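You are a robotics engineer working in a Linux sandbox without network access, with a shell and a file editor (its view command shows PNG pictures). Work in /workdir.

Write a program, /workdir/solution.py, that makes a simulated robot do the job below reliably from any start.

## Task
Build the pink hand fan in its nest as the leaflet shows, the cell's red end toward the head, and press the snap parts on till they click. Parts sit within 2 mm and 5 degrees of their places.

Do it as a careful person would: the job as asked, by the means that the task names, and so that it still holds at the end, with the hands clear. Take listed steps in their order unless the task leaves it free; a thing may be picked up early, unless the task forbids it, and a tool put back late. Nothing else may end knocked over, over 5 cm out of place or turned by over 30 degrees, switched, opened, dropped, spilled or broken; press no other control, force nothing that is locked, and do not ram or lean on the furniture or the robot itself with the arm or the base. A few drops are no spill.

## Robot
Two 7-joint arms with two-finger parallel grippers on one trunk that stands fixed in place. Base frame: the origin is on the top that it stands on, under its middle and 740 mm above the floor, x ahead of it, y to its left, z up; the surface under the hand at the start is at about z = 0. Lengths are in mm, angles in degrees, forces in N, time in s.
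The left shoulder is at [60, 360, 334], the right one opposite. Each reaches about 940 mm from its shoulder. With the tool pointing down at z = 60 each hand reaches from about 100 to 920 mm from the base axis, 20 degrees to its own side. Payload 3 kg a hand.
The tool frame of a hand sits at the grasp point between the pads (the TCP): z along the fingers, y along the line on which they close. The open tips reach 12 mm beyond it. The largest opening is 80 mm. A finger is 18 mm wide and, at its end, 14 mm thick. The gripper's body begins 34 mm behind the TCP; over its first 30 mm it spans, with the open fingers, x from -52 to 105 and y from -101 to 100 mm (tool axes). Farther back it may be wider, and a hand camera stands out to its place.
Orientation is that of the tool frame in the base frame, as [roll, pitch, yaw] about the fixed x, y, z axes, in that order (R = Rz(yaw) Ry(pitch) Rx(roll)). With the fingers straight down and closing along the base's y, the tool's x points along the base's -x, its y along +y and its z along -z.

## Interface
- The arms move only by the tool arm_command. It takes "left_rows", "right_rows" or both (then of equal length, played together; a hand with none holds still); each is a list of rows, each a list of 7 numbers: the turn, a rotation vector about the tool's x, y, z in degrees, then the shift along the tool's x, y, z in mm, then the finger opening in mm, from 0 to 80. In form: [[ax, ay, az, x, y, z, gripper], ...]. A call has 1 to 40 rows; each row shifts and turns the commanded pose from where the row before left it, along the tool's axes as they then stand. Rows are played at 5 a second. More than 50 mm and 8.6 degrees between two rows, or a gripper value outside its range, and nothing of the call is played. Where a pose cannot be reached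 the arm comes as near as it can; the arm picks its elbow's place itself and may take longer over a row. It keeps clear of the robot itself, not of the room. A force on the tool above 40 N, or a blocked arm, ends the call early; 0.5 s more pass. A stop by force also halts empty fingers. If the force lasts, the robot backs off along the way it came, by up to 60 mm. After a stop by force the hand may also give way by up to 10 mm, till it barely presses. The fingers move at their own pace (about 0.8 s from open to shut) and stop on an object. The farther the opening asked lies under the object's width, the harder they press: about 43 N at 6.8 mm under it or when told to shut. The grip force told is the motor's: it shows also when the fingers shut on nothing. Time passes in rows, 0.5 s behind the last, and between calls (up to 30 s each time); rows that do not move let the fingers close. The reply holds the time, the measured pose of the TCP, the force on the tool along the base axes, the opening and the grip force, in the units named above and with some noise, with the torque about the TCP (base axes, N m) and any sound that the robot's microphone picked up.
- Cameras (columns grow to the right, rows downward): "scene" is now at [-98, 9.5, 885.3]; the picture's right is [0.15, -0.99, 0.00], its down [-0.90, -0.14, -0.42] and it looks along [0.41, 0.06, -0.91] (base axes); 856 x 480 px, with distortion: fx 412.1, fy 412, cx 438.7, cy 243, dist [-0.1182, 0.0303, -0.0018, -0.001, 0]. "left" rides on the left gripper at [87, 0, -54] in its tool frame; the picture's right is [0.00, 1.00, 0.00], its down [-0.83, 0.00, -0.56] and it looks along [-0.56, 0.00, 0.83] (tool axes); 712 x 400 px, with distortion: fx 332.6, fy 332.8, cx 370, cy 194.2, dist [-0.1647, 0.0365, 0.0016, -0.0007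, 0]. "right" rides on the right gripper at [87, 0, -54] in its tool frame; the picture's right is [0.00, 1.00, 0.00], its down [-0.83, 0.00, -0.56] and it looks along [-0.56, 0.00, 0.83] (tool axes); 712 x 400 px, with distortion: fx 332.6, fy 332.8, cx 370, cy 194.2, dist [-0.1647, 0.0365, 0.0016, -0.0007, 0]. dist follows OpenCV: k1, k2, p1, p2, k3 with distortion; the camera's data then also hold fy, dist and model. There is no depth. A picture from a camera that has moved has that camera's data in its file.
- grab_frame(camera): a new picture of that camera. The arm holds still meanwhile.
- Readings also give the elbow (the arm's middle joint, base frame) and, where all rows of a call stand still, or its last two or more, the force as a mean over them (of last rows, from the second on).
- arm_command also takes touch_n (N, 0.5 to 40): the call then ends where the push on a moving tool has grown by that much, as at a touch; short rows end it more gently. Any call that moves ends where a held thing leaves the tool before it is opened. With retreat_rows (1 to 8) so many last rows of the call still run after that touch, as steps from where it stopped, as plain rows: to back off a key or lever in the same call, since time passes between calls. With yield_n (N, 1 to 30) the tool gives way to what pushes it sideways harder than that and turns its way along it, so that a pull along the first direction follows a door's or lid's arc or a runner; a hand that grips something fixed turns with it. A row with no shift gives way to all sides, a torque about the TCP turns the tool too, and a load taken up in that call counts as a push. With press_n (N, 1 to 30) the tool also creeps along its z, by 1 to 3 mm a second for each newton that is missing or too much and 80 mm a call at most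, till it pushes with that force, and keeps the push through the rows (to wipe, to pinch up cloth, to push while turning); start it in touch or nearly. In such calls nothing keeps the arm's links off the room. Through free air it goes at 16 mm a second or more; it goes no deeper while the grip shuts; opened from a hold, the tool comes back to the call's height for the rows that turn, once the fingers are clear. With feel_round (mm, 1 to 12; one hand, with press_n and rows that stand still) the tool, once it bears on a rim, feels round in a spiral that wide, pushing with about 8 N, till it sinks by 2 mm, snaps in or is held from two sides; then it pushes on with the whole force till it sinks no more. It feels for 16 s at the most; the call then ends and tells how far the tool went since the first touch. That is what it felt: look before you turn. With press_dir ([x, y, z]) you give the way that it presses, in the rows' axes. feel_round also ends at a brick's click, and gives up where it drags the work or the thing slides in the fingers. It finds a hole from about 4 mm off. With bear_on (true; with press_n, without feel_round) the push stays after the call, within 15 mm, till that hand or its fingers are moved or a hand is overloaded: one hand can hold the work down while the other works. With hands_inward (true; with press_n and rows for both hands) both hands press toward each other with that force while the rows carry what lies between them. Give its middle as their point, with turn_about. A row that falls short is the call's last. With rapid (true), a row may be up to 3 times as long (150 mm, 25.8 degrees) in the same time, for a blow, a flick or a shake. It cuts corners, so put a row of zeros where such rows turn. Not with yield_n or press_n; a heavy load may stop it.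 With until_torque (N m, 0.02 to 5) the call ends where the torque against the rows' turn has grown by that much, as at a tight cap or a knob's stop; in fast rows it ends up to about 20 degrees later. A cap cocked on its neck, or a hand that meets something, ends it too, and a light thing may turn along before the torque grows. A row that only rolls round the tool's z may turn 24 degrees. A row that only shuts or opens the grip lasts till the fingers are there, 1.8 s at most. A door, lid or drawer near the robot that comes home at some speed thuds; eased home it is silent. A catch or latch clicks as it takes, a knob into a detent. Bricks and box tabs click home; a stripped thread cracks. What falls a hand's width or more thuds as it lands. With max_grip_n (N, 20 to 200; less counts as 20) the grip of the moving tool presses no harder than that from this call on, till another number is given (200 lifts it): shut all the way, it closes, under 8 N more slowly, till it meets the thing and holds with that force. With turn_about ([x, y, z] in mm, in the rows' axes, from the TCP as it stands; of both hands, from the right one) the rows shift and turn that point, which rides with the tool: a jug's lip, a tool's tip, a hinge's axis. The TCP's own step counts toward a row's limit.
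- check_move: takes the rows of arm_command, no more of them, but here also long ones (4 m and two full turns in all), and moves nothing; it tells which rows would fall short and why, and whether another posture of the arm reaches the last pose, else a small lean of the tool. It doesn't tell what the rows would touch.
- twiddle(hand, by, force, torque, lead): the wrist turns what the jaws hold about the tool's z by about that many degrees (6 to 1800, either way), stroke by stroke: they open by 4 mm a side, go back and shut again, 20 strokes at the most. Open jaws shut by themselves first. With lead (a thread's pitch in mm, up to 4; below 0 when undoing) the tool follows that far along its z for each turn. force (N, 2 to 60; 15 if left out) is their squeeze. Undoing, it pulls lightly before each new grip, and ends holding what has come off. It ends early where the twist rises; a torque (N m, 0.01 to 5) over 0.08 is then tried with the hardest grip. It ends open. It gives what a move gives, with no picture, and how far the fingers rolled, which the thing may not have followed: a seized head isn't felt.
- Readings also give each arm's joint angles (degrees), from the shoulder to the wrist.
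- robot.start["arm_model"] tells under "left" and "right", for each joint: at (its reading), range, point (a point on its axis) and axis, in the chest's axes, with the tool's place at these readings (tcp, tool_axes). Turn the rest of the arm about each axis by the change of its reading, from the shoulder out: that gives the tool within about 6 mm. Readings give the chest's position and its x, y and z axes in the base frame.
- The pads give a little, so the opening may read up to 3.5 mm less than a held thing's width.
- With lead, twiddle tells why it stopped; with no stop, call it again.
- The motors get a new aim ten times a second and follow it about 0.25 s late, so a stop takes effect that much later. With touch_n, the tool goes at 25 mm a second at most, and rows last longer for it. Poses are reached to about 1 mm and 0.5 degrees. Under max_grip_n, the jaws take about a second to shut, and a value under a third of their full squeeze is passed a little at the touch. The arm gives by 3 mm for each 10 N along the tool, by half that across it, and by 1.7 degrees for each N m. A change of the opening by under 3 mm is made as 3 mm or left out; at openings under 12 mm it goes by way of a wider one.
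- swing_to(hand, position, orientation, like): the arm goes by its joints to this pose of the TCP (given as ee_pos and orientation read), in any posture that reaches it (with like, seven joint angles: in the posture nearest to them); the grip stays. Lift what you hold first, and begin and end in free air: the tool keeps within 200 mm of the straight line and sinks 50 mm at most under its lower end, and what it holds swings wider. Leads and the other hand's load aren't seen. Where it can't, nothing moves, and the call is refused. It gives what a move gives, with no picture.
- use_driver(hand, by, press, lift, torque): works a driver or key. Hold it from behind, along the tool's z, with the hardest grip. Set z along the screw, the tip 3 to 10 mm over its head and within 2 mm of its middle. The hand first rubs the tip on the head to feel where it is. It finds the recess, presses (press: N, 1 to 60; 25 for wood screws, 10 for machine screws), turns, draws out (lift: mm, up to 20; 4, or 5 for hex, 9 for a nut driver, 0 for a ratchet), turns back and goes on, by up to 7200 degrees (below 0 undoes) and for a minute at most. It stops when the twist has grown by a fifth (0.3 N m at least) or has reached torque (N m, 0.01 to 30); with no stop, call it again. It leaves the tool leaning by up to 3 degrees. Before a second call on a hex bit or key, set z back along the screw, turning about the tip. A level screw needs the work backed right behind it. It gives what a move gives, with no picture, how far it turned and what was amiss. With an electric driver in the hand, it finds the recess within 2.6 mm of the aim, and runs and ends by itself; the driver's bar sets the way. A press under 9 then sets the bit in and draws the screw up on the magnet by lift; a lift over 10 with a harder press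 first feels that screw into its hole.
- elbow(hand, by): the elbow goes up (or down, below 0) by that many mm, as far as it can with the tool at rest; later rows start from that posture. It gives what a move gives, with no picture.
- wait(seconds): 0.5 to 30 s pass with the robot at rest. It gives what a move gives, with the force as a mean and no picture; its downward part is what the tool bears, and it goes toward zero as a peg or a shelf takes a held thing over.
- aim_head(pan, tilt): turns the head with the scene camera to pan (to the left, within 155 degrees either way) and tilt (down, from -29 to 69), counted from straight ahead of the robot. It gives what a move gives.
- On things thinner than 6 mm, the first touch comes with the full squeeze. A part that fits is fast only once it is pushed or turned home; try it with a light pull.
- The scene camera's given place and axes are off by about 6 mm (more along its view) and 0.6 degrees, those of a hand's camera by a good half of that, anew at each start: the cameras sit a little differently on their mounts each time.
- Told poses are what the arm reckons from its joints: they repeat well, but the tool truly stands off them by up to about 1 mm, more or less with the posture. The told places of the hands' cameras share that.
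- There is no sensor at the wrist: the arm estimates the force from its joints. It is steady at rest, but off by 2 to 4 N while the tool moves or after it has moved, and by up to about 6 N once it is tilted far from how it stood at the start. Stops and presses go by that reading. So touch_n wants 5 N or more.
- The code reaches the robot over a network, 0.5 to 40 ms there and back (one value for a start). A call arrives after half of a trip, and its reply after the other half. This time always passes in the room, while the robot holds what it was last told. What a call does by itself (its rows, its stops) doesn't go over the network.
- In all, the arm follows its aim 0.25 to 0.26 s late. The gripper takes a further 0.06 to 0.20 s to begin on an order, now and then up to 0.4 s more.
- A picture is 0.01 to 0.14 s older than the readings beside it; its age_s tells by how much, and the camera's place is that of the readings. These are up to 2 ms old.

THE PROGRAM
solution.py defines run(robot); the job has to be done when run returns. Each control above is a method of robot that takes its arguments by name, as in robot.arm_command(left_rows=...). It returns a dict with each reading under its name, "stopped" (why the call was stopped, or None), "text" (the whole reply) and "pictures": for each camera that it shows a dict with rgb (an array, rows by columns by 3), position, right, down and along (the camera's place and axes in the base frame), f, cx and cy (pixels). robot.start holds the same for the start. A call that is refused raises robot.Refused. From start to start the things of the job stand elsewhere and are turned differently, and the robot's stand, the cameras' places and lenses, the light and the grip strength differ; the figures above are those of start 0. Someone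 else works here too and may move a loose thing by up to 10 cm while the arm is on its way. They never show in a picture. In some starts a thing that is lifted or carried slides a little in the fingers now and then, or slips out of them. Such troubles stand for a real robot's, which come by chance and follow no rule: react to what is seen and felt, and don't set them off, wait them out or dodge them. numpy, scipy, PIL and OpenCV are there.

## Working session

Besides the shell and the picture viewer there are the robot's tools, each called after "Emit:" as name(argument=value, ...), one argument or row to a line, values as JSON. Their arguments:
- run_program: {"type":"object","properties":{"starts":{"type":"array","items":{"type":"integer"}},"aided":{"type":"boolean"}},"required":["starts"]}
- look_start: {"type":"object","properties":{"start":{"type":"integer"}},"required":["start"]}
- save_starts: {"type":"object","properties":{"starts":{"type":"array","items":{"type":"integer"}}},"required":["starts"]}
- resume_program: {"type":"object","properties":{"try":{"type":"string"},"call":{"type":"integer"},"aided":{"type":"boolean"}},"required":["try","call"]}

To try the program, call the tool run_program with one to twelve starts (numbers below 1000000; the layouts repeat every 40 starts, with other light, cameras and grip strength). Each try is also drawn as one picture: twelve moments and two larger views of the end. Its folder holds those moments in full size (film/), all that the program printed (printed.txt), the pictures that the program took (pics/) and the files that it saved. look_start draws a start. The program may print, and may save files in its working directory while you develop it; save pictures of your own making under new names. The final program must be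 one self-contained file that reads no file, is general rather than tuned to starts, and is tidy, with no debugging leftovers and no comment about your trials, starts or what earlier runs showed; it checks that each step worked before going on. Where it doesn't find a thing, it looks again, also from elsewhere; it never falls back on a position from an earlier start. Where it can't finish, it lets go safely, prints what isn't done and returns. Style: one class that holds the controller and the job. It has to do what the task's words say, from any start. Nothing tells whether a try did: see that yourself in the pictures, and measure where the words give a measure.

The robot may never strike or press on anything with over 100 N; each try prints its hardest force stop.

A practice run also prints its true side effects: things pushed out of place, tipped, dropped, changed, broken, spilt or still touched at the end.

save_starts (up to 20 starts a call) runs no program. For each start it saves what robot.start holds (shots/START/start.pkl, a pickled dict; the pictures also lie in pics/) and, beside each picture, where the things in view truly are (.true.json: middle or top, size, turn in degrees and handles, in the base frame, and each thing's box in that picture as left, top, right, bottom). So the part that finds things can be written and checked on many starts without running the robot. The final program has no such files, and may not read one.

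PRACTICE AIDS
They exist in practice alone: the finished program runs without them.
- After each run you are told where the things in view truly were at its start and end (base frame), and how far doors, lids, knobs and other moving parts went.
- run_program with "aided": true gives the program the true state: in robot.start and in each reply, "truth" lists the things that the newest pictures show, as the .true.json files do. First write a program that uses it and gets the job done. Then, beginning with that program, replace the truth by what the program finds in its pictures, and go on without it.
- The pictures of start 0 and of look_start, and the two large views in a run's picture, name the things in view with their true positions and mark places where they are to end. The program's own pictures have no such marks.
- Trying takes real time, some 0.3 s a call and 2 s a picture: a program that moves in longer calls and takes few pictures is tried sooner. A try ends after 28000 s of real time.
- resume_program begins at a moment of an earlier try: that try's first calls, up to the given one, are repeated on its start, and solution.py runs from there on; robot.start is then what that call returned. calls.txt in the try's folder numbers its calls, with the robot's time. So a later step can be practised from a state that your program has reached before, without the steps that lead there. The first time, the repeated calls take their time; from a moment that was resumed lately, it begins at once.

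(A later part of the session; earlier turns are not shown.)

View /workdir/pics/a.png

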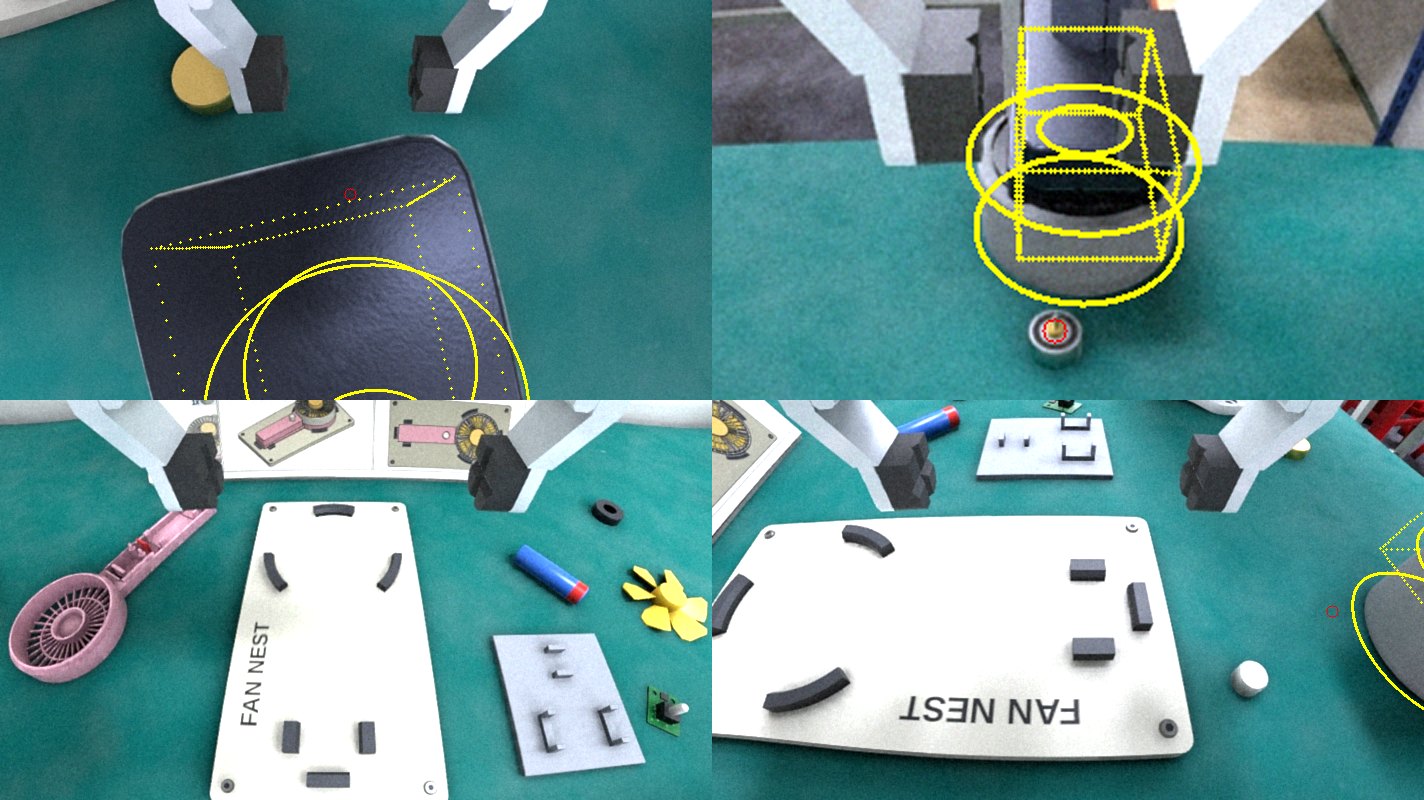

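```bash
cd /workdir; wc -l dev/src/*; cat dev/src/00_head* dev/src/10_geom*
```

```text
   16 dev/src/00_head.py
   76 dev/src/10_geom.py
  124 dev/src/20_arm.py
  193 dev/src/30_edges.py
  143 dev/src/40_parts.py
  122 dev/src/50_maps.py
  249 dev/src/60_class.py
  191 dev/src/70_calib.py
  425 dev/src/80_job.py
 1539 total
"""Builds the pink hand fan in its nest.

Lengths are in mm, angles in degrees, forces in N. A pose is a 4 x 4 matrix.
"""
from itertools import islice, product
from types import SimpleNamespace

import cv2
import numpy as np
from numpy.linalg import inv, norm
from scipy.ndimage import gaussian_filter1d
from scipy.sparse.csgraph import dijkstra
from scipy.spatial import ConvexHull
from scipy.spatial.distance import cdist
from scipy.spatial.transform import Rotation


# ---------------------------------------------------------------- geometry

def spin(axis, angle):
    """Rotation matrices about the x (0), y (1) or z (2) axis for an array of angles."""
    angle = np.radians(angle)
    i, j = (axis + 1) % 3, (axis + 2) % 3
    matrix = np.zeros(np.shape(angle) + (3, 3))
    matrix[..., axis, axis] = 1
    matrix[..., i, i] = matrix[..., j, j] = np.cos(angle)
    matrix[..., j, i] = np.sin(angle)
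    matrix[..., i, j] = -np.sin(angle)
    return matrix


def pose_of(position, rotation):
    pose = np.eye(4)
    pose[:3, :3], pose[:3, 3] = rotation, position
    return pose


def shift(x=0.0, y=0.0, z=0.0, yaw=0.0):
    return pose_of((x, y, z), spin(2, yaw))


def turn(axis, angle):
    return pose_of((0, 0, 0), spin(axis, angle))


def nudge(six):
    """The pose for a shift and a rotation vector."""
    return pose_of(six[:3], cv2.Rodrigues(np.radians(six[3:6]))[0])


def turn_vector(pose):
    return Rotation.from_matrix(pose[:3, :3]).as_rotvec(degrees=True)


def placed(pose, points):
    return np.asarray(points, float) @ pose[:3, :3].T + pose[:3, 3]


def yaw_of(pose):
    return np.degrees(np.arctan2(pose[1, 0], pose[0, 0]))


def tilt_of(pose):
    return np.degrees(np.arccos(np.clip(pose[2, 2], -1, 1)))


def wrapped(angle, period=360):
    return (angle + period / 2) % period - period / 2


def unit(vectors):
    return vectors / norm(vectors, axis=-1, keepdims=True)


def circle(radius, x=0.0, y=0.0):
    angles = np.linspace(0, 2 * np.pi, max(16, int(12 + 1.5 * radius)), endpoint=False)
    return np.c_[x + radius * np.cos(angles), y + radius * np.sin(angles)]


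def oblong(x0, x1, y0, y1):
    return np.array([[x0, y0], [x1, y0], [x1, y1], [x0, y1]], float)


def level(outline, height):
    return np.c_[outline, np.full(len(outline), height)]


def sector(inner, outer, start, end):
    angles = np.radians(np.linspace(start, end, 9))
    arc = np.c_[np.cos(angles), np.sin(angles)]
    return np.r_[outer * arc, inner * arc[::-1]]
```

```bash
cd /workdir; cat dev/src/20_arm* dev/src/30_edges*
```

```text
# ---------------------------------------------------------------- the arms

SIDES = ("left", "right")
SHOULDER = {"left": np.array([60.0, 360, 334]), "right": np.array([60.0, -360, 334])}
SENSE = {"left": np.array([-1.0, 1, -1, 1, -1, 1, -1]), "right": np.ones(7)}
LINKS = np.array([[0, 0, 0], [0, 0, 0], [82.5, 0, 316], [-82.5, 0, 384], [0, 0, 0], [-88, 0, 0], [0, 0, 207]])
LOWEST = np.array([-164.0, -99, -164, 6, -164, -33, -209])
HIGHEST = np.array([164.0, 99, 164, 174, 164, 179, 119])
PARKED = np.array([0.0, -35, 0, 100, 0, 115, 0])
DOWN = turn(1, 180)         # fingers down, hand camera on the side of -x
TIP = 12.2                  # from the TCP to the fingertips
EYE = np.array([87.0, 0, -54])
GAZE = np.array([-0.562, 0, 0.827])


def link_frames(side, joints):
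    """Origin and axes of the seven links and of the tool, for an array of postures."""
    joints = np.asarray(joints, float) * SENSE[side]
    origin, axes, frames = SHOULDER[side] + 0 * joints[..., :3], np.eye(3), []
    for i, link in enumerate(LINKS):
        axes = axes @ spin(2 - i % 2, joints[..., i])
        frames.append((origin, axes))
        origin = origin + axes @ link
    return frames + [(origin, axes)]


def tool_at(side, joints):
    return pose_of(*link_frames(side, joints)[7])


def postures(side, pose, margin=4.0):
    """All postures that reach a pose, found in closed form for a row of angles of the last joint."""
    q7 = np.arange(LOWEST[6], HIGHEST[6], 2.0) * SENSE[side][6]
    hand = pose[:3, :3] @ spin(2, -q7)
    wrist = pose[:3, 3] - LINKS[6, 2] * pose[:3, 2] - LINKS[5, 0] * hand[:, :, 0]
    back = np.einsum("nji,nj->ni", hand, SHOULDER[side] - wrist)
    upper, lower = norm(LINKS[2]), norm(LINKS[3])
    crook = np.arcsin(LINKS[2, 0] / upper) - np.arcsin(LINKS[3, 0] / lower)
    found = []
    with np.errstate(invalid="ignore"):
        q4 = np.degrees(np.arccos(((back ** 2).sum(1) - upper ** 2 - lower ** 2) / (2 * upper * lower)) + crook)
        span = -(spin(1, -q4) @ LINKS[2] + LINKS[3])
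        roll = np.degrees(np.arcsin(-back[:, 1] / span[:, 0]))
    for q5 in (roll, wrapped(180 - roll)):
        q6 = np.arctan2(span[:, 0] * np.cos(np.radians(q5)), span[:, 2]) - np.arctan2(back[:, 0], back[:, 2])
        q6 = wrapped(np.degrees(q6) - 90) + 90
        arm = hand @ spin(1, -q6) @ spin(2, -q5) @ spin(1, -q4)
        for sign in (1, -1):
            q1 = np.arctan2(sign * arm[:, 1, 2], sign * arm[:, 0, 2])
            q2 = sign * np.arccos(np.clip(arm[:, 2, 2], -1, 1))
            q3 = np.arctan2(sign * arm[:, 2, 1], -sign * arm[:, 2, 0])
            found.append(np.c_[np.degrees(np.c_[q1, q2, q3]), q4, q5, q6, q7] * SENSE[side])
    found = np.concatenate(found)
    return found[((found > LOWEST + margin) & (found < HIGHEST - margin)).all(1)]


def strain(joints):
    """How awkward postures are: near a limit, with the elbow swung aside or with the wrist turned over."""
    room = np.minimum(joints - LOWEST, HIGHEST - joints)
    swivel = np.abs(joints[..., 2]) * (0.3 + np.abs(joints[..., 1]) / 60)
    return 4 * np.clip(12 - room, 0, None).sum(-1) + swivel + 0.5 * np.abs(joints[..., 4])


def balls(xs, ys, zs, radius):
    return np.array([[x, y, z, radius] for x in xs for y in ys for z in zs], float)


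def finger_balls(opening):
    """The fingers as balls (x, y, z, radius) in the tool frame."""
    half = opening / 2
    one = np.r_[balls((-6, 0, 6), (half + 3, half + 11), (TIP - 3, 0), 3), balls((-4, 4), (half + 17,), (-14,), 7),
                balls((-4, 4), (half + 30,), (-30,), 9)]
    return np.r_[one, one * (1, -1, 1, 1)]


# The gripper's body, the block at its back, the hand camera on its stalk, and the wrist.
HAND_BALLS = np.r_[balls((-9, 9), np.linspace(-92, 92, 11), (-45,), 11), balls((0,), np.linspace(-74, 74, 7), (-72,), 31),
                   balls((0,), (-84, 84), (-112,), 20), balls((-50.5,), (-16.5, 16.5), (-46.5, -79.5), 2),
                   balls((-35,), (0,), (-63,), 17), balls((93.5,), (-12, 12), (-50.5,), 2), balls((107,), (-12, 12), (-68,), 2),
                   balls((89,), (0,), (-68,), 17), balls((58,), (0,), (-80,), 14),
                   balls((0,), (0,), (-125, -165, -205, -245), 52)]


def arm_balls(side, joints, in_tool):
    """The arm from the elbow on, and the given balls of the tool frame, for an array of postures."""
    frames = link_frames(side, joints)
    elbow, wrist, (tcp, axes) = frames[3][0], frames[5][0], frames[7]
    across = 45 * frames[4][1][..., 1]
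    links = [elbow + share * (wrist - elbow) for share in np.linspace(0, 1, 7)] + [wrist + across, wrist - across]
    centres = np.concatenate([np.stack(links, -2), tcp[..., None, :] + in_tool[:, :3] @ axes.swapaxes(-1, -2)], -2)
    return centres, np.r_[85, np.full(8, 65), in_tool[:, 3]]


def clearance(centres, radii, bodies):
    """The gap from each ball to the nearest of some convex bodies, up to 40 mm."""
    gap = np.full(centres.shape[:-1], 40.0)
    reach = np.broadcast_to(radii, gap.shape)
    for body in bodies:
        near = centres[..., 2] - reach < body.corners[:, 2].max() + 40
        distance = (centres[near] @ body.planes[:, :3].T + body.planes[:, 3]).max(1)
        gap[near] = np.minimum(gap[near], distance - reach[near])
    return gap


def way_stations(side, start, goal):
    """Postures through which an arm may go from one to another: raised ones on the way, and drawn-in ones."""
    stations, ends = [], [tool_at(side, start)[:3, 3], tool_at(side, goal)[:3, 3]]
    for share in (0, 0.25, 0.5, 0.75, 1):
        between = start + share * (goal - start)
        for rise in (0, 40, 100, 220):
            position = ends[0] + share * (ends[1] - ends[0]) + (0, 0, rise)
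            found = postures(side, pose_of(position, tool_at(side, between)[:3, :3]))
            if len(found):
                stations.append(found[np.abs(found - between).sum(1).argmin()])
    shapes = [PARKED, PARKED + (0, 0, 0, 25, 0, -35, 0)]
    for radius, height in ((330, 130), (360, 240), (400, 380), (520, 150), (520, 380)):
        found = postures(side, shift(*SHOULDER[side][:2]) @ shift(radius, 0, height) @ DOWN)
        shapes.append(found[strain(found).argmin()])
    for shape in shapes:
        for q1 in (start[0] + start[2], goal[0] + goal[2], (start[0] + start[2] + goal[0] + goal[2]) / 2, 0):
            stations += [np.r_[np.clip(q1, -150, 150), shape[1:6], q7] for q7 in (start[6], goal[6])]
    return np.array(stations)


# ---------------------------------------------------------------- edge models

# Weights of red, green and blue under which a thing stands out from what lies round it.
TINTS = {"pink": (1, -1, 0), "light": (0.4, 0.3, 0.3), "dark": (-0.3, -0.4, -0.3), "yellow": (0.6, 0.4, -1),
         "blue": (-0.3, -0.7, 1), "red": (1, -0.7, -0.3), "green": (0, 1, -1.2), "black": (0.5, -1, 0),
         "pale": (1, 0, 0)}


def prism(outline, bottom, top, tint=None, shown="top bottom sides", pose=np.eye(4)):
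    """A convex body with points on its edges, each with the edge's direction and its two face normals.

    shown names the edges to look for. "crease" adds the top rim where both of its faces are in view;
    "face" is the top rim where only the top face is.
    """
    up, edges = np.array([0, 0, 1.0]), []
    steps = np.c_[np.roll(outline, -1, 0) - outline, np.zeros(len(outline))]
    normals = np.cross(unit(steps), up)
    for i, (corner, step) in enumerate(zip(np.c_[outline, np.zeros(len(outline))], steps)):
        count = max(1, round(norm(step) / min(5, 1 + norm(step) / 8)))
        for point in corner + step * (np.arange(count)[:, None] + 0.5) / count:
            if "top" in shown or "face" in shown:
                edges.append([point + top * up, unit(step), normals[i], up])
            if "bottom" in shown:
                edges.append([point + bottom * up, unit(step), normals[i], -up])
        if "sides" in shown:
            count = int(np.clip((top - bottom) / 3, 1, 16))
            edges += [[corner + up * (bottom + (top - bottom) * (k + 0.5) / count), up, normals[i], normals[i - 1]]
                      for k in range(count)]
    edges = np.array(edges).reshape(-1, 4, 3)
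    corners = np.array([[*corner, z] for z in (bottom, top) for corner in outline])
    body = SimpleNamespace(edges=edges, corners=corners, planes=hull_planes(corners), tint=tint,
                           crease=("crease" in shown) & (edges[:, 3, 2] == 1), face="face" in shown)
    return posed(pose, [body])[0]


def hull_planes(corners):
    return np.unique(ConvexHull(corners).equations.round(5), axis=0)


def solid(corners):
    """A convex body without edges to look for."""
    return SimpleNamespace(edges=np.zeros((0, 4, 3)), corners=corners, planes=hull_planes(corners), tint=None)


def posed(pose, model):
    """The bodies of a model, moved by a pose."""
    moved = []
    for body in model:
        body = SimpleNamespace(**vars(body))
        body.corners, body.planes, body.edges = placed(pose, body.corners), body.planes @ inv(pose), body.edges @ pose[:3, :3].T
        body.edges[:, 0] += pose[:3, 3]
        moved.append(body)
    return moved


def entry(planes, rays):
    """Where rays from the origin enter a convex body, in their own lengths; infinite where they miss it."""
    slope = rays @ planes[:, :3].T
    depth = -planes[:, 3] / np.where(np.abs(slope) < 1e-9, 1e-9, slope)
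    first, last = np.where(slope < 0, depth, 0).max(1), np.where(slope >= 0, depth, np.inf).min(1)
    return np.where(first < last, first, np.inf)


def finger_bodies(opening):
    """The fingers, a little enlarged, in the tool frame."""
    profile = ((10.5, -1.5, 13.5), (10.5, 16, 13.5), (10.5, -1.5, -12), (14, 42, -40), (14, 8, -40))
    return [solid(np.array([[side * x, sign * (opening / 2 + y), z] for side in (1, -1) for x, y, z in profile]))
            for sign in (1, -1)]


def told_pose(picture):
    axes = np.transpose([picture["right"], picture["down"], picture["along"]])
    return pose_of(picture["position"], Rotation.from_matrix(axes).as_matrix())


def project(view, points):
    """Pixels of points that are given in the camera's frame."""
    x, y = points[..., 0] / points[..., 2], points[..., 1] / points[..., 2]
    k1, k2, p1, p2 = view.dist[:4]
    r2 = x * x + y * y
    radial = 1 + k1 * r2 + k2 * r2 * r2
    bent = [x * radial + 2 * p1 * x * y + p2 * (r2 + 2 * x * x), y * radial + 2 * p2 * x * y + p1 * (r2 + 2 * y * y)]
    return np.stack(bent, -1) * view.focal + view.centre


def in_sight(view, points, border=4):
    """Which points, given in the camera's frame, fall into the picture."""
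    ahead = points[..., 2] > 0.5 * norm(points, axis=-1)
    pixels = project(view, np.where(ahead[..., None], points, (0, 0, 1)))
    return ahead & (pixels > border).all(-1) & (pixels < np.array(view.rgb.shape[1::-1]) - 1 - border).all(-1)


def visible_edges(view, model):
    """Points, directions, outward normals and tints of the edges that a model in the camera's frame shows."""
    found = []
    for body in (body for body in model if body.tint):
        point, along, first, second = body.edges.transpose(1, 0, 2)
        sees_first, sees_second = (first * point).sum(1) < 0, (second * point).sum(1) < 0
        crease = body.crease & sees_first & sees_second
        keep = ((sees_first != sees_second) | crease) & (sees_second | (not body.face)) & in_sight(view, point)
        point, along, crease = point[keep], along[keep], crease[keep]
        outward = unit(np.cross(point, along))
        outward *= np.sign((outward * (first[keep] + second[keep] * ~crease[:, None])).sum(1))[:, None]
        keep = np.ones(len(point), bool)
        for other in model + view.covers:
            if other is not body and len(point):
                outside = entry(other.planes, point + 0.8 * outward)
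                keep &= np.minimum(outside, entry(other.planes, point - 0.8 * outward)) > 1 - 2 / norm(point, axis=1)
                if other.tint == body.tint and not other.face:
                    keep &= crease | np.isinf(outside)
        tints = np.where(crease[:, None], TINTS["light"], TINTS[body.tint])
        found.append(np.stack([point, along, outward, tints], 1)[keep])
    return np.concatenate(found).transpose(1, 0, 2)


def find_edges(view, model, pose, reach):
    """Looks across each edge of a model, up to reach pixels either way, for the step that the picture shows."""
    point, along, outward, tints = visible_edges(view, posed(pose, model))
    pixel = project(view, point)
    tangent = unit(project(view, point + 0.1 * along) - pixel)
    normal = tangent[:, ::-1] * (1, -1)
    normal *= np.sign(((project(view, point + 0.1 * outward) - pixel) * normal).sum(1))[:, None]
    offsets = np.arange(-reach - 2, reach + 2.1, 0.5)
    line = pixel[:, None] + normal[:, None] * offsets[:, None]
    profile = np.zeros(line.shape[:2] + (3,))
    for aside in (-1.5, 0, 1.5) if len(point) else ():
        spots = (line + aside * tangent[:, None]).astype(np.float32)
        profile += cv2.remap(view.rgb, spots, None, cv2.INTER_LINEAR, borderMode=cv2.BORDER_REPLICATE) / 3
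    fall = -2 * gaussian_filter1d(profile, 1.6, order=1, axis=1)
    drop = (fall * tints[:, None]).sum(2)
    peak = (drop[:, 1:-1] >= drop[:, :-2]) & (drop[:, 1:-1] >= drop[:, 2:])
    merit = np.where(peak, drop[:, 1:-1] * np.exp(-0.5 * (offsets[1:-1] / reach) ** 2), 0)
    best = merit.argmax(1) + 1
    before, top, after = (drop[np.arange(len(best)), best + k] for k in (-1, 0, 1))
    offset = offsets[best] + 0.25 * np.clip((before - after) / np.minimum(before - 2 * top + after, -1e-6), -1, 1)
    weight = np.clip(top / 6, 0, 1) * (top > 1.5) * (merit.max(1) > 0)
    return placed(inv(pose), point), pixel + normal * offset[:, None], normal, weight


def fit_edges(views, model, poses_for, spread, reaches):
    """Fits the numbers, each expected within its spread of 0, from which poses_for gives the model in each camera.

    Returns them with the share of the model's visible edge points that the pictures bear out, and their count.
    """
    spread, numbers = np.asarray(spread, float), np.zeros(len(spread))

    def misses(values):
        return np.concatenate([((project(view, placed(pose, point)) - pixel) * normal).sum(1) for view, pose,
                               (point, pixel, normal, _) in zip(views, poses_for(values * spread), edges)])

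    for reach in reaches:
        edges = [find_edges(view, model, pose, reach) for view, pose in zip(views, poses_for(numbers * spread))]
        strength, miss = np.concatenate([edge[3] for edge in edges]), misses(numbers)
        slopes = np.array([(misses(numbers + step) - miss) / 1e-3 for step in 1e-3 * np.eye(len(spread))]).T
        change = np.zeros(len(spread))
        for scale in reach * np.array([1, 0.5, 0.25, 0.17, 0.17, 0.17]):
            weighted = slopes.T * strength ** 2 / (scale ** 2 + (miss + slopes @ change) ** 2)
            change = -np.linalg.solve(weighted @ slopes + np.eye(len(spread)), weighted @ miss + numbers)
        numbers = numbers + change
    agree = (np.abs(misses(numbers)) < 0.8) & (strength > 0.3)
    return numbers * spread, agree.sum() / max(len(agree), 1), agree.sum()


def fit_pose(views, model, pose, spread, reaches=(8, 5, 3, 2.5)):
    """Refines the pose of a model; spread is its doubt along and about the model's x, y and z."""
    cameras = [inv(view.pose) @ pose for view in views]
    six, share, count = fit_edges(views, model, lambda six: [camera @ nudge(six) for camera in cameras], spread, reaches)
    return SimpleNamespace(pose=pose @ nudge(six), share=share, count=count)



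def edge_field(view):
    """For each pixel the direction of its edge as a doubled angle, so that it reads the same on any background."""
    smooth = cv2.GaussianBlur(view.rgb, (0, 0), 0.9)
    across, down = cv2.Sobel(smooth, -1, 1, 0) / 8, cv2.Sobel(smooth, -1, 0, 1) / 8
    field = np.dstack([(across ** 2 - down ** 2).sum(2), 2 * (across * down).sum(2)])
    return field / ((across ** 2 + down ** 2).sum(2, keepdims=True) + 25)


def follow(before, after, model, moves):
    """How well each of some moves takes the edges of a model, given in the camera's frame, from one view to another."""
    first, second = edge_field(before), edge_field(after)
    rows, columns = np.nonzero(norm(first, axis=2) > 0.4)
    pixels = (np.c_[columns, rows] - before.centre) / before.focal
    rays = np.c_[cv2.undistortPoints(pixels[:, None], np.eye(3), np.asarray(before.dist, float))[:, 0], np.ones(len(rows))]
    depth = np.min([entry(body.planes - (0, 0, 0, 0.9), rays) for body in model], 0)
    depth[np.min([entry(body.planes, rays) for body in before.covers], 0) < depth + 3] = np.inf
    keep = np.flatnonzero(np.isfinite(depth))
    keep = keep[::1 + len(keep) // 1200]
    points, wanted = rays[keep] * depth[keep, None], first[rows[keep], columns[keep]]
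    pixels = project(after, np.array([placed(move, points) for move in moves])).astype(np.float32)
    return (cv2.remap(second, pixels, None, cv2.INTER_LINEAR) * wanted).sum((1, 2)) / (wanted ** 2).sum()
```

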